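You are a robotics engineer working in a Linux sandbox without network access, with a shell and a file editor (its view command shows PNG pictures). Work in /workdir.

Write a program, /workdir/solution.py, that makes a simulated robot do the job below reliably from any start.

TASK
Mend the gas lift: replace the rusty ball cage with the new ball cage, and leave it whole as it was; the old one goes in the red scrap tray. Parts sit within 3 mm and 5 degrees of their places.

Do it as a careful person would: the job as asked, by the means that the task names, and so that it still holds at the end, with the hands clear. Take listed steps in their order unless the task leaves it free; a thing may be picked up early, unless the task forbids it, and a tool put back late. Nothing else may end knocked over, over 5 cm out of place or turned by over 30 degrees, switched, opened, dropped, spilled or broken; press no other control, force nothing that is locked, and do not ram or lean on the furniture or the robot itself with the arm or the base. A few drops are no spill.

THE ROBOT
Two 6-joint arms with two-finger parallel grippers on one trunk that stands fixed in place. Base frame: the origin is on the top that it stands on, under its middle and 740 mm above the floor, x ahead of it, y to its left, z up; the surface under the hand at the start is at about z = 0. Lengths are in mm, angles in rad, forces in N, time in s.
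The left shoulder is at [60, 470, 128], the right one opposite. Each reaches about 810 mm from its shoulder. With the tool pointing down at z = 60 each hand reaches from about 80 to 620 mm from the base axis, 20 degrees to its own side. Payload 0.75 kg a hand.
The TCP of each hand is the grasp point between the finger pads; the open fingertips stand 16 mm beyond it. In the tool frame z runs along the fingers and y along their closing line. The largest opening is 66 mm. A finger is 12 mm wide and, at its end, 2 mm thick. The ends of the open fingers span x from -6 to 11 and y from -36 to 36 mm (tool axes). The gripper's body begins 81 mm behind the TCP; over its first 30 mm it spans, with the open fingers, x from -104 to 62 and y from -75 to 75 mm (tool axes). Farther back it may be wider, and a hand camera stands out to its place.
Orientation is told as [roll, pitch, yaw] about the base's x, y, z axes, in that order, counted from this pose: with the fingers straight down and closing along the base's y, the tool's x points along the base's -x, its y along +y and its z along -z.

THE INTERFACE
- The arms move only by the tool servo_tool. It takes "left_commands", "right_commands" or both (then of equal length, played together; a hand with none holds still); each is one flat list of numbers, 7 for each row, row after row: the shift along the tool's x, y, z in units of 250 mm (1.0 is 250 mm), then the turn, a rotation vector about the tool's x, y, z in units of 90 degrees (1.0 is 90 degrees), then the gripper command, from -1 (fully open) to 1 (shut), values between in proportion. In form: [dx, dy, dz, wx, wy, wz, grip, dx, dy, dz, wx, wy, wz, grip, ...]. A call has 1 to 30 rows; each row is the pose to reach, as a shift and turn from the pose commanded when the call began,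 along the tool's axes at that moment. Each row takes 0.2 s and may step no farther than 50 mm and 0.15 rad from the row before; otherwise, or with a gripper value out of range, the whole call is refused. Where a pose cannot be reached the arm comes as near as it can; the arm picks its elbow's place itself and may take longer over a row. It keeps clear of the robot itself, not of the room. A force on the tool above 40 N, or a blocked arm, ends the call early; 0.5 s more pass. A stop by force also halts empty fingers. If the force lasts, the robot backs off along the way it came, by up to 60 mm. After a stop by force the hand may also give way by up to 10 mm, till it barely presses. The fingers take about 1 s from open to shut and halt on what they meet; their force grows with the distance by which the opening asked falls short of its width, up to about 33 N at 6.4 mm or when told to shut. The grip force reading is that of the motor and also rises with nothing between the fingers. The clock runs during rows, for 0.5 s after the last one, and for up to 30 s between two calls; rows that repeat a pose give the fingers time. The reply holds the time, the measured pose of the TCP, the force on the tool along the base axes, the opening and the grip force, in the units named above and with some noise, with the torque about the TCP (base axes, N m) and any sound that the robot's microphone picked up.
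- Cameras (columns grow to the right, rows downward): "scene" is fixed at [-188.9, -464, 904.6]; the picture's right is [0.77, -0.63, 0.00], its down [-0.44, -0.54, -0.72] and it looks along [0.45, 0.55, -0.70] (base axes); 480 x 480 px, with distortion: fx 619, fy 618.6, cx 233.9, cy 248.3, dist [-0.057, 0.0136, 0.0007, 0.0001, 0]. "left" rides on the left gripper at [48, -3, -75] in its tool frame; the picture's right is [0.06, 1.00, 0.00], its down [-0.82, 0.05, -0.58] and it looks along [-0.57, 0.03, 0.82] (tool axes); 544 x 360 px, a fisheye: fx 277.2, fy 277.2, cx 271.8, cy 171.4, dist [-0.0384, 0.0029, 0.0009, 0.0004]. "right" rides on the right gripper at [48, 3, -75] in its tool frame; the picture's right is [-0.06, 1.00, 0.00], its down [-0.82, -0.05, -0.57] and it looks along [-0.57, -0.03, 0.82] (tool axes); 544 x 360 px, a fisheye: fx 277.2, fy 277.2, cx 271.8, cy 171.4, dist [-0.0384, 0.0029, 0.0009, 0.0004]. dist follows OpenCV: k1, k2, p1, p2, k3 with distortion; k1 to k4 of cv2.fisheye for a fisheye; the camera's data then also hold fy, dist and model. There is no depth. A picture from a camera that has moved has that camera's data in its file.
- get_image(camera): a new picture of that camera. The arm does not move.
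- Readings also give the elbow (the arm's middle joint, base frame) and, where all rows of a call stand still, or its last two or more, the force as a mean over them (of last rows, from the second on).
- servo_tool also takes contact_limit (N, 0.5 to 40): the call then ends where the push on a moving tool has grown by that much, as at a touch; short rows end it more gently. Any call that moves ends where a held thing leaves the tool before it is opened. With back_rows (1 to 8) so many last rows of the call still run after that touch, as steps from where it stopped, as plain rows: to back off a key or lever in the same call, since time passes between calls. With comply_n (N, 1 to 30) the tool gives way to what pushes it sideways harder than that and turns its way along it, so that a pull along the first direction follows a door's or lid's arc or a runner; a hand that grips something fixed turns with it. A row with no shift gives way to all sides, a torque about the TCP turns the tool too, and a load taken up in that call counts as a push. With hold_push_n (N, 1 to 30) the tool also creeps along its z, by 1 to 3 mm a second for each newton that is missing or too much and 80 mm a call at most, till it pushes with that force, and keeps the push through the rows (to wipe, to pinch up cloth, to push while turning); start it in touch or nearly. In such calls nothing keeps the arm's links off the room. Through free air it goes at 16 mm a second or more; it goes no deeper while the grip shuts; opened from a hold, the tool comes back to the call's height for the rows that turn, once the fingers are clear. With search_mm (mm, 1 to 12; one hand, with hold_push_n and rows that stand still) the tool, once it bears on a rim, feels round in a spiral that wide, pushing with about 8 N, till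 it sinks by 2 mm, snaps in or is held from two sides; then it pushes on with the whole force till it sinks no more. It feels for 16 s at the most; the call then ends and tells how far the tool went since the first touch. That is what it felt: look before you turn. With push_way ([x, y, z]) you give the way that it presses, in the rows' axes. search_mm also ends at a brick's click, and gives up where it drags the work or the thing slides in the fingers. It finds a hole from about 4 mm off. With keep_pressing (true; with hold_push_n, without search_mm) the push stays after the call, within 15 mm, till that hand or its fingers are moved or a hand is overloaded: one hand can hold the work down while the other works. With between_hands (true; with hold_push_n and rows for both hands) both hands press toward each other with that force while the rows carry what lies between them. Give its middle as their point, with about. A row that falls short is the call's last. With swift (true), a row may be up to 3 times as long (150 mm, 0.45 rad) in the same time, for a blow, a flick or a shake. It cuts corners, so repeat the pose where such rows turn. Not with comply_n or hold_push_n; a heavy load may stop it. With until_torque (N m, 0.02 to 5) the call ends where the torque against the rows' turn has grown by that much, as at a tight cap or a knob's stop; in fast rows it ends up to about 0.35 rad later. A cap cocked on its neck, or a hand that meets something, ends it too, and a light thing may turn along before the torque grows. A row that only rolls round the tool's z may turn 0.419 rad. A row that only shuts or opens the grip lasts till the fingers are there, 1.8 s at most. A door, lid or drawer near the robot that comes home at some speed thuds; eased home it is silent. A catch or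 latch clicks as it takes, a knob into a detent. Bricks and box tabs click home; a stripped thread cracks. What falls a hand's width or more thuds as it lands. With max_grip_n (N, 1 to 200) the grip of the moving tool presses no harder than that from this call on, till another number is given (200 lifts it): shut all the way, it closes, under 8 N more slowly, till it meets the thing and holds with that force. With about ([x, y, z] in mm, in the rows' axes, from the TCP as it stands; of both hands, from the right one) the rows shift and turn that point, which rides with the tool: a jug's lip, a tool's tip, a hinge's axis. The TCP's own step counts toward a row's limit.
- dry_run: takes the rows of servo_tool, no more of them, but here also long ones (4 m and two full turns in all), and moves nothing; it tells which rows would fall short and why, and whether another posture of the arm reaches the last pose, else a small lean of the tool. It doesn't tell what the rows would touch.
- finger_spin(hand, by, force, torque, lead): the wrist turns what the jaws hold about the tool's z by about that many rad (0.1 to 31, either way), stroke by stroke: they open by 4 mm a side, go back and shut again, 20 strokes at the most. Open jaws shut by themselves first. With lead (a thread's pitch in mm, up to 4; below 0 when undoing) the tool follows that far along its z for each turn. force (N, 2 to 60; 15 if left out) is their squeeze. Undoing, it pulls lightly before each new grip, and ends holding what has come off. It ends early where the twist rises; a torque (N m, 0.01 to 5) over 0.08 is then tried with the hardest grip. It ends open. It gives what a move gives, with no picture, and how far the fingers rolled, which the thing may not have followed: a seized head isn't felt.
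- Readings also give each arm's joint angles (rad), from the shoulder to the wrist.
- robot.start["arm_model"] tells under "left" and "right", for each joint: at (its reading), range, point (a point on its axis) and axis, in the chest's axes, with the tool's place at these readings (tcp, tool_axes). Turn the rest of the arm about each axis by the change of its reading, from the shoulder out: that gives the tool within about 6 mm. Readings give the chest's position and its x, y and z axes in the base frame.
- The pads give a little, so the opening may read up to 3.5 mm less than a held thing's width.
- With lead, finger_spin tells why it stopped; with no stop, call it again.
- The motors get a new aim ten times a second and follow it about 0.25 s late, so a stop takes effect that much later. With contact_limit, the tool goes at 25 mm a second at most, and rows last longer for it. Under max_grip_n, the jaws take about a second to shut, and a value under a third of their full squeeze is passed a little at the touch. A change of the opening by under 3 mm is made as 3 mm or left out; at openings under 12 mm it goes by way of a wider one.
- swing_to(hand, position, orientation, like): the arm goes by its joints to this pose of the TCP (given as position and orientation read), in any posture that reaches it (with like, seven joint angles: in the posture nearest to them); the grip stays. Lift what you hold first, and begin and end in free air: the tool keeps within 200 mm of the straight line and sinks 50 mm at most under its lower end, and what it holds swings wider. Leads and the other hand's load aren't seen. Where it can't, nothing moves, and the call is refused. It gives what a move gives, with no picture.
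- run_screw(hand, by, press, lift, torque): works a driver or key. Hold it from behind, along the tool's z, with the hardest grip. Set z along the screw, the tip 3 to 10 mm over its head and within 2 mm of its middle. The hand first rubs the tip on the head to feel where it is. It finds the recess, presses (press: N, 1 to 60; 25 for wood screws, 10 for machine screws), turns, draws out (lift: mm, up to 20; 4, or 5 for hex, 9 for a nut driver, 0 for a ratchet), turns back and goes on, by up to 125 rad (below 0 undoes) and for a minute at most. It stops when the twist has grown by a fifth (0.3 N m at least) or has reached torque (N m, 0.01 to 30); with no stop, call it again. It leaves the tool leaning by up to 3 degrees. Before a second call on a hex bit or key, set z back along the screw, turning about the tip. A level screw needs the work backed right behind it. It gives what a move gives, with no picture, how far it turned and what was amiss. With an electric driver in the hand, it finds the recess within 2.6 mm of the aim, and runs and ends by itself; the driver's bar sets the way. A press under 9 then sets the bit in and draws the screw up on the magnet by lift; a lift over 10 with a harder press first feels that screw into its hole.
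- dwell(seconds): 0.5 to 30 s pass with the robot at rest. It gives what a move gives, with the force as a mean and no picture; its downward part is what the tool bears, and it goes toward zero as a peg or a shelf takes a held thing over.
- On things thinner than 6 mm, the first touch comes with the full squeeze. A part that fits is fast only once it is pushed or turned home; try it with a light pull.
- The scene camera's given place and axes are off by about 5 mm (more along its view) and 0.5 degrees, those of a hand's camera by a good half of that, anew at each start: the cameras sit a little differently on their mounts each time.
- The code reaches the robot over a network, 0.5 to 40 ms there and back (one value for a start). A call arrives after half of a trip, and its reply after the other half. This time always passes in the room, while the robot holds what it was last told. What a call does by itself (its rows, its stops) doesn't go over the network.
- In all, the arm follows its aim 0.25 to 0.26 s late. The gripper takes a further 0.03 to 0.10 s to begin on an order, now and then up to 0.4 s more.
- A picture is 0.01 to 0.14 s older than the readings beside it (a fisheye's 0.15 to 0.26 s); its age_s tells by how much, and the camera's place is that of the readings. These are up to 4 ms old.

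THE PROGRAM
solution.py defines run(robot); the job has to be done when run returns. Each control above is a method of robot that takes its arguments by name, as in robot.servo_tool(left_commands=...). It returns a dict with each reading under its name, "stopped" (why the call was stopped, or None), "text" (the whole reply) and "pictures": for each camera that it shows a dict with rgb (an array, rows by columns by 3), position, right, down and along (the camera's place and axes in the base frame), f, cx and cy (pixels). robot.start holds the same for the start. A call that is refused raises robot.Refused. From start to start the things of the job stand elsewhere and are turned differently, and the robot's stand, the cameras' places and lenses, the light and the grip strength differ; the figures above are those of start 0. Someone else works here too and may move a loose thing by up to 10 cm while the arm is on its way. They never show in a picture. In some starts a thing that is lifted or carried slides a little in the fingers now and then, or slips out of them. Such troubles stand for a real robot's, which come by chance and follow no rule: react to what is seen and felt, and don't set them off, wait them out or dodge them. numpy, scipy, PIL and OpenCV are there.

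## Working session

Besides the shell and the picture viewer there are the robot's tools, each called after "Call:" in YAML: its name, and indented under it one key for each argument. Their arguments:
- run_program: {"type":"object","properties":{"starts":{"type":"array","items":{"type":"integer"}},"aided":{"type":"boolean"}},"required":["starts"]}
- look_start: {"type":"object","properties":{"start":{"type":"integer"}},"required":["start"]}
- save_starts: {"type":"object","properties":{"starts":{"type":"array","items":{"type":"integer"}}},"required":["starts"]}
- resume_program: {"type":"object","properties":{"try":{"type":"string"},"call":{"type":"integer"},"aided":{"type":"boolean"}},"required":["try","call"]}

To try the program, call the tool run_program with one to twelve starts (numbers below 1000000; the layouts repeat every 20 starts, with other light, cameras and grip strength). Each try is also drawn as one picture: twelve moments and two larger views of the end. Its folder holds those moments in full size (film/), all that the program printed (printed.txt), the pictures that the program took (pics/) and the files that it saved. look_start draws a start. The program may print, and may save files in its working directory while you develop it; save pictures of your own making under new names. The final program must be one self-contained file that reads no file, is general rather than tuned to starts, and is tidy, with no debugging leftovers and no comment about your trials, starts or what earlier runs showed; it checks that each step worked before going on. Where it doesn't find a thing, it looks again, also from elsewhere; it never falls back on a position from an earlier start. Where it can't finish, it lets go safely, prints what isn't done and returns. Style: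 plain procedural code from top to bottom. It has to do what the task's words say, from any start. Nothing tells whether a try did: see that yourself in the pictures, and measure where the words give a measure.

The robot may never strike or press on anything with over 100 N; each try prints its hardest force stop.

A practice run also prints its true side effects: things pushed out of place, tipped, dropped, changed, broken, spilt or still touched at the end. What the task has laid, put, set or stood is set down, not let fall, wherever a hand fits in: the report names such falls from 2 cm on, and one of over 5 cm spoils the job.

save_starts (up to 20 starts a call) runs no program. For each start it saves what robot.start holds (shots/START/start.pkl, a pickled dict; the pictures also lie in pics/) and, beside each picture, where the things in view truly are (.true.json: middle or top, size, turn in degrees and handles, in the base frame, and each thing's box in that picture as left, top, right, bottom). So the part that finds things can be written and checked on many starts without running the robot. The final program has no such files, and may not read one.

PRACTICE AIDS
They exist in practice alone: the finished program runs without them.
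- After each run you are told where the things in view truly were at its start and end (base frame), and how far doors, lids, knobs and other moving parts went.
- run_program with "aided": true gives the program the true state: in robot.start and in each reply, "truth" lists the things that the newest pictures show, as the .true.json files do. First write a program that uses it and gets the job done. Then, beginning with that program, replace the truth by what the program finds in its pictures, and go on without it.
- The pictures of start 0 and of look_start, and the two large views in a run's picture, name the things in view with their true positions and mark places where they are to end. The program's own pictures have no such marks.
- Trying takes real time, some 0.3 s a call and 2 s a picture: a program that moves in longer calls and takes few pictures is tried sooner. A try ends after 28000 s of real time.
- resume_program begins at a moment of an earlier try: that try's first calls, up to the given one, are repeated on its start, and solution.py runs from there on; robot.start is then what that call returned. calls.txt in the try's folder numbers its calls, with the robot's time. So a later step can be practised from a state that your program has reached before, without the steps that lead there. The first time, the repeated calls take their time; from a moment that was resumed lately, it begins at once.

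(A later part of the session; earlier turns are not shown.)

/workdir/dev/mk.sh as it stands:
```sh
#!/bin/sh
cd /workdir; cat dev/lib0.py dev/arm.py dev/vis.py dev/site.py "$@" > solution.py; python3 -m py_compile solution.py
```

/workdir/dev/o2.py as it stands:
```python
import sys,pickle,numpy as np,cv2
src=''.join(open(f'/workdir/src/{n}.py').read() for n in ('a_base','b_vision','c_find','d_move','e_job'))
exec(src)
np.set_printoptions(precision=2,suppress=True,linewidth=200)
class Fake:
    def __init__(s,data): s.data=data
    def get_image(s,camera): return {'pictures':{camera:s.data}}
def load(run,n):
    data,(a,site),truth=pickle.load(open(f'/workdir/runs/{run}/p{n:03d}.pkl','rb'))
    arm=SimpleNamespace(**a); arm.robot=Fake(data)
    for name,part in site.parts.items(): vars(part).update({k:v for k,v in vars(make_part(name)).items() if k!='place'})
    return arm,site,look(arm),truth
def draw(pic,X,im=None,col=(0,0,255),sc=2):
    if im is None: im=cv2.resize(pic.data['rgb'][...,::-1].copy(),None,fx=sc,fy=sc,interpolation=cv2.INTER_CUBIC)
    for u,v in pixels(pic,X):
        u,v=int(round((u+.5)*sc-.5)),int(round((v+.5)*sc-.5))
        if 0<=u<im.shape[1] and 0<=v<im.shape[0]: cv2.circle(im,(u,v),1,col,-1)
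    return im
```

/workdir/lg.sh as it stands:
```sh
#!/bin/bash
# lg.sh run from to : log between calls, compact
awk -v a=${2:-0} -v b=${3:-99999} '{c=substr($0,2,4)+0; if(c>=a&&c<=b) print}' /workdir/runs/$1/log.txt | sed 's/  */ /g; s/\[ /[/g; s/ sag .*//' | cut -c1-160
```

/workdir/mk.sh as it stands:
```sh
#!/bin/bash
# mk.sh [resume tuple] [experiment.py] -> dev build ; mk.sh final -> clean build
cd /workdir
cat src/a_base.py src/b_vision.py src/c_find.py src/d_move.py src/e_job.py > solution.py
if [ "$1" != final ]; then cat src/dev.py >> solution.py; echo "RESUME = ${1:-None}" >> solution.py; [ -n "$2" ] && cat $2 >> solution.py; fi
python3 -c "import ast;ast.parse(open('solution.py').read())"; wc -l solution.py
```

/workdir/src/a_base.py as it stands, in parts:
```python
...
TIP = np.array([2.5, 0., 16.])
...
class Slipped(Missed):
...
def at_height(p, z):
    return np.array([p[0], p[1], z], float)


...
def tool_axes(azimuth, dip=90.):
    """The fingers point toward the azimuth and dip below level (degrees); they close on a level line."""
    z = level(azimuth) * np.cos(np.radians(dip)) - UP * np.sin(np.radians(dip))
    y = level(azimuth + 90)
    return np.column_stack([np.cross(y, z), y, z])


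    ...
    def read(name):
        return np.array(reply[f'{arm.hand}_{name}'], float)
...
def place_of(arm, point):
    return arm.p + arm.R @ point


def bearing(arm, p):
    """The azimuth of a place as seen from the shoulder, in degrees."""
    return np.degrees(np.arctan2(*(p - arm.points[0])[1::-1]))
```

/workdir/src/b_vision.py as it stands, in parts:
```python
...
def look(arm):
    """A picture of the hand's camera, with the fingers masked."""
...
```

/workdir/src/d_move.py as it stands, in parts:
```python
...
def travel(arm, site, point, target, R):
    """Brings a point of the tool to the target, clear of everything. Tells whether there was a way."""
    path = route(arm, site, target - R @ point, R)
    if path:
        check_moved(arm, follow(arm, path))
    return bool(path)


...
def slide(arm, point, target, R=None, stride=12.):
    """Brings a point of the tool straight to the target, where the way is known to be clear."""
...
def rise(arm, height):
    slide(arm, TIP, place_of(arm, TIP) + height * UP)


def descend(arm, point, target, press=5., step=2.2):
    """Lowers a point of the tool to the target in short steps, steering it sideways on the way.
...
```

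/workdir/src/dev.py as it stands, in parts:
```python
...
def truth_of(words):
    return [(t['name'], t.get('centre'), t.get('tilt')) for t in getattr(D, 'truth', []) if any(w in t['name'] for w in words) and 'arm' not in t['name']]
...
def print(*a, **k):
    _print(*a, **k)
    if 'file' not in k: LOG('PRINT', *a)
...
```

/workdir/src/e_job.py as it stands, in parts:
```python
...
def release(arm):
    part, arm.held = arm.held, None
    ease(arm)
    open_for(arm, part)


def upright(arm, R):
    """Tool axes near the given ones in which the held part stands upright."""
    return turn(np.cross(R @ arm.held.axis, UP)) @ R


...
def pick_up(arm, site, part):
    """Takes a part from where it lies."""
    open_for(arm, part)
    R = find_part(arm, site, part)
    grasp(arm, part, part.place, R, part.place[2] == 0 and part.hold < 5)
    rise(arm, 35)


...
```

View /workdir/runs/023_start1/film.png

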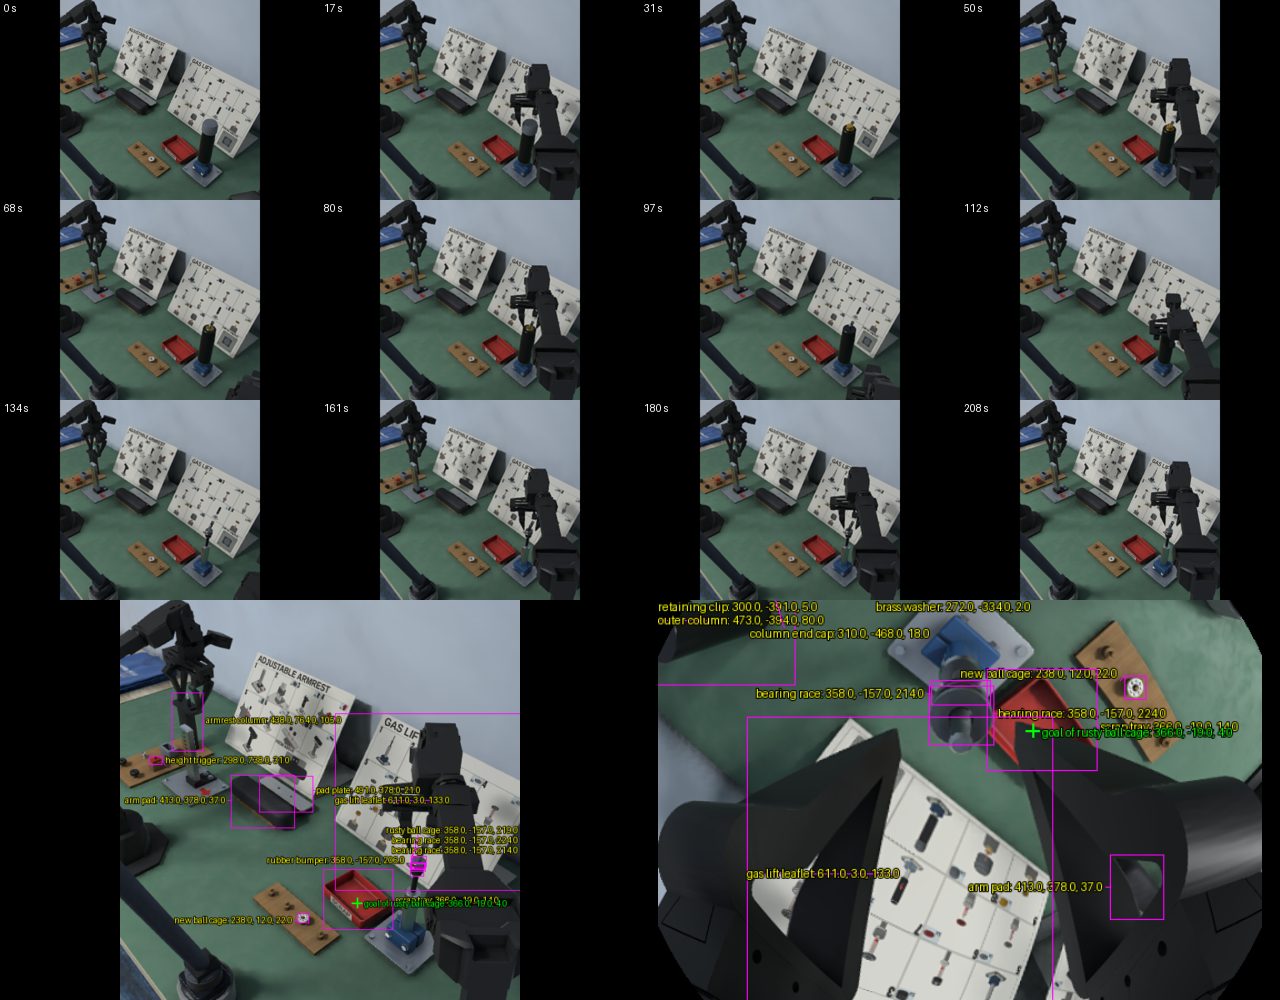

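```bash
cd /workdir && cat runs/023_start5/printed.txt; ./lg.sh 023_start5 55 400 | grep -v "nudge\|fit_lift\|share_of" | cut -c1-120 | head -130
```

```text
brass washer: the fingers shut to 24.9 mm, not on it; trying again
brass washer: the fingers shut to 24.9 mm, not on it; trying again
brass washer: the fingers shut to 24.9 mm, not on it; trying again
brass washer: the fingers shut to 24.9 mm, not on it; trying again
fibre washer: the fingers shut to 7.6 mm, not on it; trying again
fibre washer: it slipped out of the fingers; trying again
fibre washer: the fingers shut to 7.6 mm, not on it; trying again
fibre washer: the fingers shut to 7.6 mm, not on it; trying again
fibre washer: it slipped out of the fingers; trying again
Stopped: the fibre washer was not found within reach
[55 66.7] grip 35 -> 34.4 tip [295.2 -392.9 0.5] F [-1.8 -0.9 -1.5]
[56 68.5] slide [295.2 -392.9 33.6] miss [0.0 1.4 1.0] F [-3.0 -1.2 -3.4]
[56 68.5] ===== brass washer park real 74
[57 69.8] grip 41.4 -> 41.4 tip [295.6 -391.5 35.0] F [-3.7 -0.3 -2.1]
[58 75.0] travel True [249.8 -115.2 263.5] miss [0.4 0.2 -0.7] [0.2 -0.3 0.2]
[59 75.0] look p007 tip [250.2 -114.9 262.8] w 41.4
[59 75.0] fit_part brass washer 0.76 [249.9 -115.4 233.0] d [0.2 -0.3 0.0] tilt [-0.0 -0.0]
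[60 76.7] slide [249.9 -115.4 243.0] miss [1.1 0.4 -6.2] F [2.7 5.2 5.0]
[60 76.7] descend [251.1 -115.1 236.8] to [249.9 -115.4 225.0] () F [2.7 5.2 5.0]
[63 78.9] descended True miss [-0.7 0.1 7.7]
[64 79.7] ease tip [249.1 -115.5 232.8] F [0.1 -1.4 -0.7]
[65 81.0] grip 0 -> 24.9 tip [249.0 -115.7 232.9] F [1.8 3.0 1.2]
[66 82.2] grip 41.4 -> 40.9 tip [249.1 -115.8 232.9] F [1.9 3.2 0.7]
[67 83.7] slide [249.1 -115.8 256.7] miss [-0.9 0.2 -3.1] F [-2.5 -4.6 -4.2]
[67 83.7] PRINT brass washer: the fingers shut to 24.9 mm, not on it; trying again
[68 84.7] grip 41.4 -> 40.9 tip [248.2 -115.5 253.9] F [-2.2 -4.4 -4.2]
[69 86.0] travel True [249.8 -115.2 263.5] miss [-0.4 2.5 -1.1] [0.1 -0.1 0.1]
[70 86.0] look p008 tip [249.4 -112.7 262.4] w 40.9
[70 86.0] fit_part brass washer 0.65 [249.9 -115.2 233.0] d [0.2 -0.0 0.0] tilt [0.0 -0.0]
[71 87.7] slide [249.9 -115.2 243.0] miss [1.3 0.8 -1.9] F [3.3 5.5 4.7]
[71 87.7] descend [251.2 -114.4 241.1] to [249.9 -115.2 225.0] () F [3.3 5.5 4.7]
[76 91.4] descended True miss [-0.0 0.0 7.7]
[77 92.2] ease tip [249.2 -116.5 232.9] F [-2.5 -6.3 -5.9]
[78 93.5] grip 0 -> 24.9 tip [248.8 -116.6 233.3] F [-2.8 -5.3 -0.5]
[79 95.1] grip 41.4 -> 41.7 tip [248.9 -116.4 233.4] F [-1.2 -2.7 -2.3]
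[80 96.6] slide [248.9 -116.4 257.2] miss [-1.3 -1.0 3.1] F [-3.8 -8.2 -7.3]
[80 96.6] PRINT brass washer: the fingers shut to 24.9 mm, not on it; trying again
[81 97.6] grip 41.4 -> 41.7 tip [247.7 -117.3 260.9] F [-3.3 -6.9 -7.3]
[82 98.9] travel True [249.7 -115.1 263.5] miss [0.5 2.0 0.9] [0.4 -0.3 0.3]
[83 98.9] look p009 tip [250.3 -113.2 264.4] w 41.7
[83 98.9] fit_part brass washer 0.74 [250.4 -115.1 233.0] d [0.6 0.1 0.0] tilt [0.0 -0.0]
[84 100.6] slide [250.4 -115.1 243.0] miss [0.4 0.4 -4.5] F [3.3 7.2 4.9]
[84 100.6] descend [250.8 -114.6 238.6] to [250.4 -115.1 225.0] () F [3.3 7.2 4.9]
[87 102.8] descended True miss [-0.1 0.4 8.2]
[88 103.6] ease tip [250.3 -114.7 233.3] F [1.6 1.8 2.0]
[89 105.0] grip 0 -> 24.9 tip [249.6 -114.2 233.4] F [0.7 0.3 0.0]
[90 106.1] grip 41.4 -> 42.0 tip [249.6 -114.2 233.5] F [0.1 -0.4 -0.1]
[91 107.7] slide [249.6 -114.2 257.3] miss [-0.4 -0.3 0.4] F [-2.0 -7.0 -6.9]
[91 107.7] PRINT brass washer: the fingers shut to 24.9 mm, not on it; trying again
[92 108.6] grip 41.4 -> 42.0 tip [249.3 -114.4 258.3] F [-3.0 -5.7 -5.2]
[93 110.0] travel True [249.7 -115.1 263.5] miss [0.2 -0.3 0.3] [-0.3 0.1 -0.1]
[94 110.0] look p010 tip [250.0 -115.5 263.8] w 42.0
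[94 110.0] fit_part brass washer 0.66 [249.7 -115.1 233.0] d [-0.1 0.1 0.0] tilt [-0.0 -0.0]
[95 111.6] slide [249.7 -115.1 243.0] miss [0.1 2.5 -1.3] F [3.5 7.8 5.6]
[95 111.6] descend [249.7 -112.5 241.8] to [249.7 -115.1 225.0] () F [3.5 7.8 5.6]
[100 115.4] descended True miss [-0.2 0.6 7.2]
[101 116.1] ease tip [249.5 -114.5 232.3] F [1.6 1.0 1.3]
[102 117.5] grip 0 -> 24.9 tip [249.2 -114.4 232.4] F [1.9 4.0 3.2]
[103 118.6] grip 41.4 -> 41.7 tip [250.9 -115.1 232.5] F [3.3 5.5 4.8]
[104 120.2] slide [250.9 -115.1 256.3] miss [-0.9 -1.7 0.2] F [-1.4 -2.9 -4.0]
[104 120.2] PRINT brass washer: the fingers shut to 24.9 mm, not on it; trying again
[105 121.1] grip 41.4 -> 42.0 tip [250.1 -116.7 256.7] F [-0.4 -2.3 -2.6]
[106 122.5] travel True [249.7 -115.1 263.5] miss [-0.6 0.9 1.3] [0.1 -0.1 0.2]
[107 122.5] look p011 tip [249.1 -114.3 264.8] w 42.0
[107 122.5] fit_part brass washer 0.72 [250.0 -115.3 233.0] d [0.3 -0.2 0.0] tilt [-0.0 -0.0]
[108 124.1] slide [250.0 -115.3 243.0] miss [0.0 0.3 -1.6] F [2.9 6.2 4.3]
[108 124.1] descend [250.1 -115.0 241.4] to [250.0 -115.3 225.0] () F [2.9 6.2 4.3]
[113 128.0] descended True miss [-0.2 0.3 7.3]
[114 128.7] ease tip [249.8 -115.1 232.3] F [-1.3 -1.8 0.0]
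[115 130.1] grip 0 -> 25.8 tip [249.4 -114.1 232.3] F [1.0 3.0 4.0]
[116 131.8] slide [249.4 -114.1 263.5] miss [-0.5 -1.8 1.5] F [-1.7 -4.0 -4.5]
[117 136.0] travel True [271.9 -337.4 110.0] miss [1.2 0.6 -0.1] [0.4 -0.4 -0.5]
[118 136.0] look p012 tip [273.1 -336.8 110.4] w 24.9
[118 136.0] fit_part brass washer 0.74 [272.4 -337.4 110.2] d [-0.7 -0.6 0.3] tilt [-1.7 -1.2]
[118 136.0] load brass washer [3.4 -0.1 16.2] [1.5 0.0]
[119 138.1] slide [271.9 -337.4 12.0] miss [2.8 -0.2 1.8] F [4.8 2.6 -0.1]
[119 138.1] descend [274.7 -337.6 13.8] to [271.9 -337.4 -12.0] () F [4.8 2.6 -0.1]
[126 143.4] descended True miss [0.2 -0.0 13.3]
[127 144.1] ease tip [272.7 -336.9 1.6] F [2.3 0.5 3.8]
[128 145.3] grip 41.4 -> 41.7 tip [272.2 -336.8 1.6] F [1.2 1.2 -1.3]
[129 147.1] slide [272.2 -336.8 30.4] miss [0.5 0.4 2.7] F [-3.6 -3.6 -2.8]
[129 147.1] ===== column park real 265
[130 148.2] grip 64 -> 63.8 tip [273.1 -336.3 33.4] F [-2.0 -3.4 -2.3]
[131 153.0] travel True [249.7 -115.1 263.5] miss [-1.2 0.7 -1.2] [0.1 -0.3 0.2]
[132 153.0] look p013 tip [248.5 -114.4 262.3] w 63.8
[132 153.0] fit_part column 0.82 [249.4 -115.2 72.9] d [-0.3 -0.1 -0.1] tilt [0.1 -0.0]
[133 155.5] slide [249.4 -115.2 269.5] miss [0.7 1.0 -6.2] F [2.8 7.1 5.8]
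[134 158.0] slide [249.4 -115.2 187.9] miss [-0.3 -0.6 -1.7] F [0.5 1.7 -0.4]
[135 158.0] look p014 tip [250.3 -113.7 181.9] w 63.8
[135 158.0] fit_part column 0.62 [249.6 -115.0 74.2] d [0.2 0.1 1.3] tilt [-0.1 -0.0]
[135 158.0] descend [249.2 -115.8 186.3] to [249.6 -115.0 179.2] () F [0.5 1.7 -0.4]
[139 161.1] descended False miss [0.0 -0.4 0.2]
[140 163.0] grip 0 -> 49.6 tip [250.1 -113.3 175.0] F [2.2 2.9 0.8]
[141 167.3] slide [248.8 -115.7 263.5] miss [-1.3 -0.8 -3.8] F [-2.0 -4.7 -11.9]
[142 172.3] travel True [473.5 -397.0 110.0] miss [-0.6 0.5 2.4] [0.6 -0.1 -0.4]
[143 172.3] look p015 tip [476.0 -397.0 213.3] w 49.6
[143 172.3] fit_part column 0.82 [474.4 -396.4 113.5] d [1.5 0.0 1.1] tilt [0.4 -0.3]
[143 172.3] load column [53.9 -0.1 101.5] [-29.0 0.2]
[144 174.3] slide [473.5 -397.0 12.0] miss [0.7 1.9 0.9] F [3.9 0.4 -2.2]
[144 174.3] descend [474.3 -395.1 12.9] to [473.5 -397.0 -12.0] () F [3.9 0.4 -2.2]
[152 180.3] descended True miss [3.2 0.8 14.2]
[153 181.1] ease tip [472.9 -397.2 102.0] F [0.4 -0.4 -1.7]
[154 182.2] grip 64 -> 63.6 tip [473.0 -397.2 102.3] F [-2.0 -0.4 -2.7]
[155 184.8] slide [473.0 -397.2 181.8] miss [0.1 0.4 4.7] F [-4.2 -1.0 -3.4]
[155 184.8] ===== fibre washer park real 324
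[156 186.1] grip 37.7 -> 37.5 tip [473.4 -397.2 187.0] F [-3.3 -1.2 -2.3]
[157 190.9] travel True [249.8 -115.1 263.5] miss [0.3 0.4 1.7] [0.7 -0.6 0.0]
[158 190.9] look p016 tip [250.1 -114.8 265.2] w 37.5
[158 190.9] fit_part fibre washer 0.72 [249.2 -115.8 226.0] d [-0.6 -0.7 -0.0] tilt [-0.0 -0.0]
[159 192.8] slide [249.2 -115.8 237.2] miss [1.9 1.8 -4.2] F [2.4 3.6 2.6]
[159 192.8] descend [251.1 -114.0 233.0] to [249.2 -115.8 227.2] () F [2.4 3.6 2.6]
[164 196.6] descended False miss [-0.0 0.1 -0.3]
[165 197.9] grip 0 -> 7.6 tip [249.3 -115.9 226.7] F [1.5 0.3 3.0]
[166 199.2] grip 37.7 -> 37.8 tip [248.3 -115.2 226.6] F [1.5 2.6 2.1]
[167 200.8] slide [248.3 -115.2 248.8] miss [-0.7 0.8 -3.7] F [-3.0 -4.9 -5.9]
[167 200.8] PRINT fibre washer: the fingers shut to 7.6 mm, not on it; trying again
[168 201.8] grip 37.7 -> 37.8 tip [247.6 -114.4 245.4] F [-1.9 -5.4 -5.0]
[169 203.1] travel True [249.8 -115.1 263.5] miss [0.4 0.8 -3.3] [-0.5 0.2 0.1]
[170 203.1] look p017 tip [250.2 -114.3 260.2] w 37.8
[170 203.1] fit_part fibre washer 0.62 [249.4 -116.2 226.0] d [-0.4 -1.0 -0.0] tilt [-0.0 -0.0]
[171 205.0] slide [249.4 -116.2 237.2] miss [1.0 0.8 -1.8] F [1.2 1.6 1.2]
[171 205.0] descend [250.3 -115.4 235.4] to [249.4 -116.2 227.2] () F [1.2 1.6 1.2]
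[174 207.2] descended False miss [0.9 -0.1 -0.7]
[175 208.6] grip 0 -> 23.0 tip [249.5 -116.1 226.3] F [3.0 6.8 5.2]
[176 208.6] STOPPED stopped in row 4 (right hand): the held thing left the tool; the commanded pose is now the measured 
[176 209.9] PRINT fibre washer: it slipped out of the fingers; trying again
[177 211.2] grip 37.7 -> 37.8 tip [248.8 -116.4 230.5] F [-0.1 -0.4 0.4]
[178 212.8] travel True [249.7 -115.2 263.5] miss [0.1 -1.2 -0.2] [0.3 0.4 0.1]
[179 212.8] look p018 tip [249.8 -116.4 263.3] w 37.8
[179 212.8] fit_part fibre washer 0.62 [249.5 -116.1 226.0] d [-0.3 -0.9 -0.0] tilt [0.0 -0.0]
[180 214.7] slide [249.5 -116.1 237.2] miss [-0.1 0.0 5.0] F [5.1 7.1 4.9]
[180 214.7] descend [249.3 -116.1 242.2] to [249.5 -116.1 227.2] () F [5.1 7.1 4.9]
[189 221.4] descended False miss [-0.1 0.2 -0.0]
[190 222.6] grip 0 -> 7.6 tip [249.1 -115.8 227.9] F [4.0 6.8 8.6]
[191 223.9] grip 37.7 -> 37.8 tip [248.4 -115.5 227.7] F [2.7 3.8 3.4]
[192 225.5] slide [248.4 -115.5 249.9] miss [-1.3 -2.2 3.4] F [-1.8 -4.6 -5.7]
[192 225.5] PRINT fibre washer: the fingers shut to 7.6 mm, not on it; trying again
[193 226.4] grip 37.7 -> 37.8 tip [247.3 -117.7 253.7] F [-2.2 -4.0 -5.1]
[194 227.8] travel True [249.7 -115.2 263.5] miss [-0.9 -1.6 3.9] [0.3 0.1 0.2]
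[195 227.8] look p019 tip [248.8 -116.8 267.4] w 37.8
```

View /workdir/runs/023_start5/film.png

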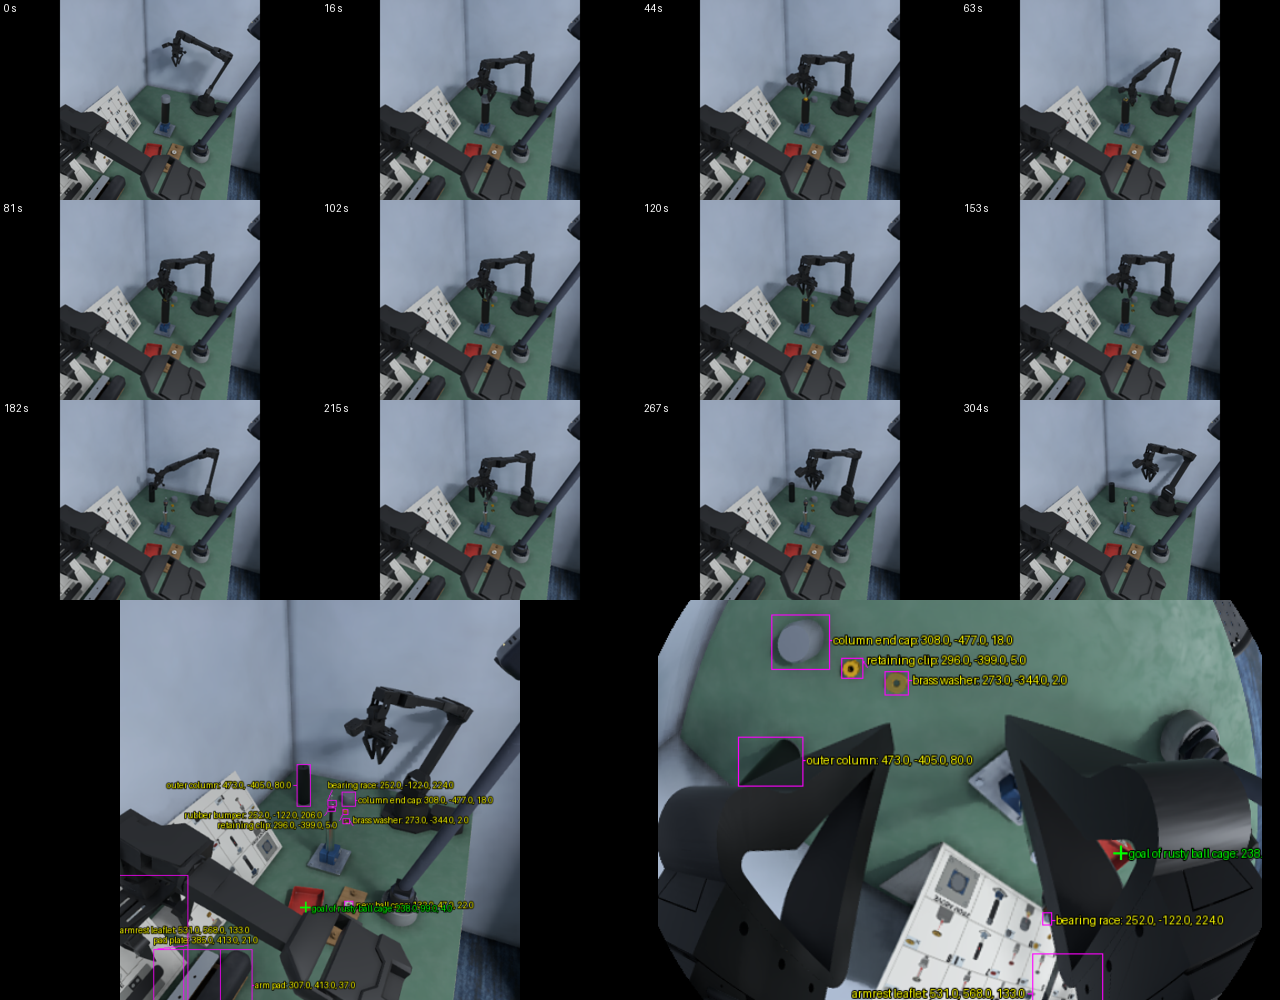

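```bash
cd /workdir && cat runs/023_start2/printed.txt; ./lg.sh 023_start2 128 215 | grep -v "nudge\|share_of" | cut -c1-130 | head -100
```

```text
brass washer: the fingers shut to 24.9 mm, not on it; trying again
rusty cage: it slipped out of the fingers; trying again
Stopped: the rusty cage was not found within reach
[128 165.3] grip 37.7 -> 37.7 tip [227.4 -283.4 1.7] F [-0.4 1.5 -1.1]
[129 167.1] slide [227.4 -283.4 28.9] miss [1.1 1.2 0.4] F [-1.5 0.2 -2.9]
[129 167.1] ===== race park real 270
[130 168.0] grip 39.4 -> 37.7 tip [228.5 -282.0 29.3] F [-1.1 -0.9 -1.4]
[131 172.6] travel True [290.0 -85.8 263.5] miss [-3.1 1.1 -0.1] [0.3 -0.1 0.4]
[132 172.6] look p015 tip [286.9 -84.7 263.4] w 37.7
[132 172.6] fit_lift 0.74 moves tip by [-0.7 -0.3 1.0] off [0.5 -0.4 0.1 -1.3 -0.9 2.9] [290.0 -85.8]
[132 172.6] fit_part race 0.61 [290.7 -85.6 222.0] d [0.6 0.2 0.0] tilt [0.0 0.0]
[133 174.5] slide [290.7 -85.6 232.0] miss [1.6 1.4 -10.7] F [3.7 5.8 2.1]
[133 174.5] descend [292.3 -84.3 221.3] to [290.7 -85.6 222.0] () F [3.7 5.8 2.1]
[133 174.5] descended False miss [1.6 1.4 -0.7]
[134 175.6] grip 0 -> 23.4 tip [291.6 -83.7 221.3] F [3.6 7.8 2.6]
[135 177.5] slide [291.6 -83.7 263.5] miss [0.4 1.4 -0.3] F [-4.9 -8.5 -8.6]
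[136 181.5] travel True [177.4 -249.4 110.0] miss [0.4 -2.2 -0.9] [0.1 -0.1 -0.1]
[137 181.5] look p016 tip [177.8 -251.5 108.4] w 23.3
[137 181.5] fit_part race 0.67 [176.9 -253.7 108.7] d [-0.8 -2.2 -0.4] tilt [-0.6 -1.1]
[137 181.5] load race [4.8 -0.3 15.7] [1.1 0.0]
[138 183.5] slide [177.4 -249.4 12.0] miss [0.1 -0.8 0.3] F [2.9 2.6 1.5]
[138 183.5] descend [177.5 -250.2 12.3] to [177.4 -249.4 -12.0] () F [2.9 2.6 1.5]
[145 188.6] descended True miss [0.4 -0.1 13.8]
[146 189.3] ease tip [178.6 -247.3 1.7] F [-5.3 -3.0 10.5]
[147 191.7] grip 39.4 -> 39.3 tip [179.3 -247.6 2.0] F [0.3 0.1 0.4]
[148 193.4] slide [179.3 -247.6 30.8] miss [0.8 2.4 2.5] F [-2.6 -3.4 -3.6]
[148 193.4] ===== rusty cage scrap real 308
[149 194.3] grip 37.4 -> 36.3 tip [180.6 -245.1 33.5] F [-0.6 -2.1 -1.5]
[150 198.9] travel True [290.0 -85.8 263.5] miss [-3.6 2.3 0.9] [0.3 -0.1 0.5]
[151 198.9] look p017 tip [286.4 -83.6 264.4] w 36.3
[151 198.9] fit_lift 0.68 moves tip by [0.3 0.3 -1.3] off [0.5 -0.3 0.2 -1.3 -1.0 2.9] [290.0 -85.8]
[151 198.9] fit_part rusty cage 0.67 [289.4 -85.9 216.0] d [-0.6 -0.1 -0.0] tilt [-0.0 -0.0]
[152 200.7] slide [289.4 -85.9 228.0] miss [0.8 2.2 -8.9] F [5.0 8.5 4.3]
[152 200.7] descend [290.2 -83.8 219.1] to [289.4 -85.9 218.0] () F [5.0 8.5 4.3]
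[154 202.1] descended False miss [0.4 0.0 -0.2]
[155 203.4] grip 0 -> 22.0 tip [289.8 -85.9 217.8] F [4.1 6.9 3.8]
[156 205.4] slide [289.8 -85.9 263.5] miss [-0.5 -0.6 -1.2] F [-1.7 -2.7 -3.0]
[157 207.7] travel True [234.9 -190.2 270.0] miss [-1.1 -0.3 0.5] [0.3 -0.1 -0.1]
[158 207.7] look p018 tip [233.7 -190.5 270.5] w 21.4
[158 207.7] tray None
[159 210.3] travel True [143.2 -78.8 270.0] miss [0.0 -2.1 5.3] [0.8 -0.2 -0.1]
[160 210.3] look p019 tip [143.2 -80.9 275.3] w 21.4
[160 210.3] tray None
[161 212.8] travel True [266.6 -81.6 270.0] miss [-0.0 -0.9 -1.9] [-0.4 0.1 0.2]
[162 212.8] look p020 tip [266.5 -82.5 268.1] w 21.4
[162 212.8] tray None
[163 216.0] travel True [345.8 -305.1 270.0] miss [1.3 2.4 -0.5] [0.3 -0.0 0.1]
[164 216.0] look p021 tip [347.0 -302.7 269.5] w 21.3
[164 216.0] tray None
[165 219.8] travel True [82.7 -211.1 270.0] miss [0.3 1.4 -1.5] [-0.2 -0.2 -0.1]
[166 219.8] look p022 tip [83.0 -209.7 268.5] w 21.3
[166 219.8] tray None
[167 223.7] travel True [412.2 -223.5 270.0] miss [-1.4 -0.8 8.4] [0.7 -0.5 0.2]
[168 223.7] look p023 tip [410.8 -224.3 278.4] w 21.3
[168 223.7] tray None
[169 226.9] travel True [276.7 -431.9 270.0] miss [-2.0 0.7 0.0] [0.5 -0.2 0.2]
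[170 226.9] look p024 tip [274.6 -431.2 270.0] w 21.3
[170 226.9] tray None
[171 229.8] travel True [456.1 -414.4 270.0] miss [-0.7 -2.5 2.6] [0.4 -0.3 -0.1]
[172 229.8] look p025 tip [455.4 -416.9 272.6] w 21.3
[172 229.8] tray None
[172 229.8] travel False [182.1 -324.6 270.0] miss [273.2 -92.4 2.6] [0.5 -0.1 -42.1]
[173 233.7] travel True [234.9 -190.2 270.0] miss [0.7 2.8 -4.1] [-0.7 0.1 0.2]
[174 233.7] look p026 tip [235.5 -187.5 265.9] w 21.3
[174 233.7] tray None
[175 236.2] travel True [143.2 -78.8 270.0] miss [0.0 0.3 -0.5] [-0.1 -0.2 0.1]
[176 236.2] look p027 tip [143.2 -78.6 269.5] w 21.3
[176 236.2] tray None
[177 238.8] travel True [266.6 -81.6 270.0] miss [0.3 -0.5 -4.2] [-0.7 0.1 0.0]
[178 238.8] look p028 tip [266.8 -82.1 265.8] w 21.3
[178 238.8] tray None
[179 241.9] travel True [345.8 -305.1 270.0] miss [-0.7 1.9 0.4] [0.3 -0.0 -0.0]
[180 241.9] look p029 tip [345.1 -303.2 270.4] w 21.3
[180 241.9] tray None
[181 245.7] travel True [82.7 -211.1 270.0] miss [1.2 1.1 -0.2] [-0.0 -0.2 -0.3]
[182 245.7] look p030 tip [83.9 -210.0 269.8] w 21.3
[182 245.7] tray None
[183 249.7] travel True [412.2 -223.5 270.0] miss [-2.7 -0.6 5.2] [0.5 -0.5 0.1]
[184 249.7] look p031 tip [409.6 -224.1 275.2] w 21.3
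[184 249.7] tray None
[185 253.1] travel True [276.7 -431.9 270.0] miss [-0.7 -1.1 1.7] [0.4 -0.0 -0.0]
[186 253.1] look p032 tip [275.9 -433.0 271.7] w 21.3
[186 253.1] tray None
[187 256.0] travel True [456.1 -414.4 270.0] miss [0.1 1.0 4.1] [0.2 -0.4 0.2]
[188 256.0] look p033 tip [456.2 -413.4 274.1] w 21.3
[188 256.0] tray None
[188 256.0] travel False [182.1 -324.6 270.0] miss [274.1 -88.9 4.1] [0.4 -0.3 -41.8]
[189 259.8] travel True [234.9 -190.2 270.0] miss [0.2 1.7 -4.1] [-0.7 0.3 0.1]
[190 259.8] look p034 tip [235.1 -188.6 265.9] w 21.3
[190 259.8] tray None
[191 262.4] travel True [143.2 -78.8 270.0] miss [-1.4 -2.0 -2.6] [-0.2 -0.4 -0.1]
[192 262.4] look p035 tip [141.8 -80.8 267.4] w 21.3
[192 262.4] tray None
[193 265.0] travel True [266.6 -81.6 270.0] miss [1.0 1.8 -3.0] [-0.4 -0.0 0.1]
[194 265.0] look p036 tip [267.5 -79.8 267.0] w 21.3
[194 265.0] tray None
[195 268.1] travel True [345.8 -305.1 270.0] miss [0.5 2.7 2.1] [0.2 0.0 -0.1]
[196 268.1] look p037 tip [346.3 -302.4 272.1] w 21.3
[196 268.1] tray None
[197 268.1] STOPPED stopped in row 10 (right hand): the held thing left the tool; the commanded pose is now the measured one
[197 268.1] TEXT ['heard: thud']
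[197 271.2] PRINT rusty cage: it slipped out of the fingers; trying again
[198 272.9] grip 37.4 -> 37.0 tip [165.4 -244.8 278.6] F [-0.4 0.2 0.4]
```

```bash
cd /workdir && cat > /tmp/x.py <<'E'
exec(open('/workdir/dev/o2.py').read())
import glob
for r in ('023_start2','023_start5'):
  for f in sorted(glob.glob(f'runs/{r}/p0*.pkl'))[12:24]:
    d,_,t=pickle.load(open(f,'rb'))
    print(r,f[-8:-4],[(x['name'][:9],x.get('centre')) for x in t if any(w in x['name'] for w in ('race','fibre','rusty'))])
E
python3 /tmp/x.py
```

```text
023_start2 p013 [('bearing r', [287.0, -86.0, 214.0]), ('bearing r', [287.0, -86.0, 224.0]), ('fibre was', [287.0, -86.0, 228.0])]
023_start2 p014 [('fibre was', [224.0, -286.0, 114.0])]
023_start2 p015 [('bearing r', [287.0, -86.0, 214.0]), ('bearing r', [287.0, -86.0, 224.0]), ('fibre was', [224.0, -284.0, 2.0])]
023_start2 p016 [('bearing r', [174.0, -255.0, 112.0]), ('fibre was', [224.0, -284.0, 2.0])]
023_start2 p017 [('bearing r', [287.0, -86.0, 214.0]), ('bearing r', [174.0, -251.0, 2.0]), ('fibre was', [224.0, -284.0, 2.0]), ('rusty bal', [287.0, -86.0, 219.0])]
023_start2 p018 [('bearing r', [287.0, -86.0, 214.0]), ('bearing r', [174.0, -251.0, 2.0]), ('fibre was', [224.0, -284.0, 2.0]), ('rusty bal', [232.0, -191.0, 272.0])]
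023_start2 p019 [('bearing r', [287.0, -86.0, 214.0]), ('bearing r', [174.0, -251.0, 2.0]), ('fibre was', [224.0, -284.0, 2.0]), ('rusty bal', [141.0, -81.0, 277.0])]
023_start2 p020 [('bearing r', [287.0, -86.0, 214.0]), ('bearing r', [174.0, -251.0, 2.0]), ('fibre was', [224.0, -284.0, 2.0]), ('rusty bal', [264.0, -82.0, 269.0])]
023_start2 p021 [('bearing r', [287.0, -86.0, 214.0]), ('bearing r', [174.0, -251.0, 2.0]), ('fibre was', [224.0, -284.0, 2.0]), ('rusty bal', [344.0, -303.0, 268.0])]
023_start2 p022 [('bearing r', [174.0, -251.0, 2.0]), ('fibre was', [224.0, -284.0, 2.0]), ('rusty bal', [81.0, -209.0, 268.0])]
023_start2 p023 [('bearing r', [287.0, -86.0, 214.0]), ('bearing r', [174.0, -251.0, 2.0]), ('fibre was', [224.0, -284.0, 2.0]), ('rusty bal', [408.0, -224.0, 276.0])]
023_start2 p024 [('bearing r', [287.0, -86.0, 214.0]), ('bearing r', [174.0, -251.0, 2.0]), ('fibre was', [224.0, -284.0, 2.0]), ('rusty bal', [272.0, -431.0, 270.0])]
023_start5 p013 []
023_start5 p014 []
023_start5 p015 []
023_start5 p016 [('bearing r', [252.0, -122.0, 214.0]), ('bearing r', [252.0, -122.0, 224.0])]
023_start5 p017 [('bearing r', [252.0, -122.0, 214.0]), ('bearing r', [252.0, -122.0, 224.0])]
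023_start5 p018 [('bearing r', [252.0, -122.0, 214.0]), ('bearing r', [252.0, -122.0, 224.0])]
023_start5 p019 [('bearing r', [252.0, -122.0, 214.0]), ('bearing r', [252.0, -122.0, 224.0])]
023_start5 p020 [('bearing r', [252.0, -122.0, 214.0]), ('bearing r', [252.0, -122.0, 224.0])]
023_start5 p021 []
023_start5 p022 []
023_start5 p023 [('bearing r', [252.0, -122.0, 214.0]), ('bearing r', [252.0, -122.0, 224.0]), ('rusty bal', [252.0, -122.0, 219.0])]
023_start5 p024 [('bearing r', [252.0, -122.0, 214.0]), ('bearing r', [252.0, -122.0, 224.0]), ('rusty bal', [252.0, -122.0, 219.0])]
```

```bash
cd /workdir
cat > /tmp/exp1.py <<'E'
def experiment(arm, site):
    col = site.parts['column']
    spot = col.place.copy()
    pick_up(arm, site, col)
    slide(arm, col.foot, spot + [-20, -70, 50])
    look(arm)
    print(truth_of(['fibre', 'column']))
    r = arm.robot.get_image(camera='scene'); print(truth_of(['fibre', 'column']))
    slide(arm, col.foot, spot + [-20, -70, 12], upright(arm, arm.R))
    descend(arm, col.foot, spot + [-20, -70, -12])
    col.place = at_height(place_of(arm, col.foot), 0)
    release(arm); rise(arm, 80)
    print(travel(arm, site, TIP, spot + [-120, 30, 200], tool_axes(bearing(arm, spot))))
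    look(arm); print(truth_of(['fibre', 'column']))
E
./mk.sh "('023_start1',109,0,0)" /tmp/exp1.py; tail -3 runs/023_start1/calls.txt
```

```text
1068 solution.py
172 205.5 s servo_tool
173 206.8 s servo_tool
174 208.3 s servo_tool
```

Call:
resume_program:
  try: "023_start1"
  call: 109
  aided: true

```text
start 1: the program ran to its end; ended at 173 s after 32 calls; force stops 0; side effects: none; picture: runs/024_start1/film.png
truly, at the start (base frame, mm): new ball cage middle [238.0, 12.0, 22.0], turned -90.0 degrees; outer column middle [358.0, -157.0, 153.0], turned -90.0 degrees; column end cap middle [358.0, -157.0, 243.0], turned -90.0 degrees; red scrap tray top [366.0, -19.0, 4.0], turned -95.0 degrees; arm pad middle [413.0, 378.0, 37.0], turned -90.0 degrees; pad plate middle [491.0, 378.0, 21.0], turned -90.0 degrees; height trigger middle [298.0, 738.0, 31.0], turned -90.0 degrees; armrest column middle [438.0, 764.0, 105.0], turned -90.0 degrees; armrest leaflet middle [637.0, 533.0, 133.0], turned -90.0 degrees; post collar middle [363.0, 778.0, 24.0], turned -90.0 degrees
truly, at the end (base frame, mm): rubber bumper middle [358.0, -157.0, 206.0], turned -90.0 degrees; bearing race middle [358.0, -157.0, 214.0], turned -90.0 degrees; new ball cage middle [238.0, 12.0, 22.0], turned -90.0 degrees; bearing race middle [358.0, -157.0, 224.0], turned -90.0 degrees; fibre washer middle [472.0, -393.0, 2.0], turned 138.0 degrees; outer column middle [455.0, -463.0, 80.0], turned -127.0 degrees; brass washer middle [272.0, -334.0, 2.0], turned -104.0 degrees; retaining clip middle [300.0, -391.0, 5.0], turned -118.0 degrees; column end cap middle [310.0, -468.0, 18.0], turned -135.0 degrees; rusty ball cage middle [358.0, -157.0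, 219.0], turned -90.0 degrees; red scrap tray top [366.0, -19.0, 4.0], turned -95.0 degrees; arm pad middle [413.0, 378.0, 37.0], turned -90.0 degrees; pad plate middle [491.0, 378.0, 21.0], turned -90.0 degrees; height trigger middle [298.0, 738.0, 31.0], turned -90.0 degrees; scrap tray middle [366.0, -19.0, 14.0], turned -95.0 degrees; armrest column middle [438.0, 764.0, 105.0], turned -90.0 degrees
[('fibre washer', [472.0, -393.0, 2.0], 0), ('outer column', [456.0, -462.0, 130.0], 1), ('column end cap', [310.0, -468.0, 18.0], 0)]
[('fibre washer', [472.0, -393.0, 2.0], 0), ('outer column', [456.0, -462.0, 130.0], 1)]
True
[('fibre washer', [472.0, -393.0, 2.0], 0), ('outer column', [455.0, -463.0, 80.0], 0), ('column end cap', [310.0, -468.0, 18.0], 0)]
```

```bash
cd /workdir && ./mk.sh "('023_start5',155,0,0)" /tmp/exp1.py
```

```text
1068 solution.py
```

Call:
resume_program:
  try: "023_start5"
  call: 155
  aided: true

```text
start 5: the program ran to its end; ended at 219 s after 30 calls; force stops 0; side effects: none; picture: runs/025_start5/film.png
truly, at the start (base frame, mm): new ball cage middle [132.0, 47.0, 22.0], turned -90.0 degrees; outer column middle [252.0, -122.0, 153.0], turned -90.0 degrees; column end cap middle [252.0, -122.0, 243.0], turned -90.0 degrees; red scrap tray top [238.0, 99.0, 4.0], turned -76.0 degrees; arm pad middle [307.0, 413.0, 37.0], turned -90.0 degrees; pad plate middle [385.0, 413.0, 21.0], turned -90.0 degrees; armrest leaflet middle [531.0, 568.0, 133.0], turned -90.0 degrees; armrest column middle [332.0, 799.0, 105.0], turned -90.0 degrees; height trigger middle [192.0, 773.0, 31.0], turned -90.0 degrees
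truly, at the end (base frame, mm): rubber bumper middle [252.0, -122.0, 206.0], turned -90.0 degrees; new ball cage middle [132.0, 47.0, 22.0], turned -90.0 degrees; bearing race middle [252.0, -122.0, 224.0], turned -90.0 degrees; fibre washer middle [473.0, -400.0, 11.0], turned -43.0 degrees; outer column middle [455.0, -474.0, 80.0], turned -143.0 degrees; brass washer middle [273.0, -344.0, 2.0], turned -127.0 degrees; retaining clip middle [296.0, -399.0, 5.0], turned -138.0 degrees; column end cap middle [308.0, -477.0, 18.0], turned -153.0 degrees; red scrap tray top [238.0, 99.0, 4.0], turned -76.0 degrees; arm pad middle [307.0, 413.0, 37.0], turned -90.0 degrees; pad plate middle [385.0, 413.0, 21.0], turned -90.0 degrees; armrest leaflet middle [531.0, 568.0, 133.0], turned -90.0 degrees; armrest column middle [332.0, 799.0, 105.0], turned -90.0 degrees; height trigger middle [192.0, 773.0, 31.0], turned -90.0 degrees
[('fibre washer', [473.0, -400.0, 11.0], 90), ('outer column', [455.0, -475.0, 127.0], 1), ('column end cap', [308.0, -477.0, 18.0], 0)]
[('fibre washer', [473.0, -400.0, 11.0], 90), ('outer column', [455.0, -475.0, 127.0], 1), ('column end cap', [308.0, -477.0, 18.0], 0)]
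True
[('fibre washer', [473.0, -400.0, 11.0], 90), ('outer column', [455.0, -474.0, 80.0], 0), ('column end cap', [308.0, -477.0, 18.0], 0)]
```

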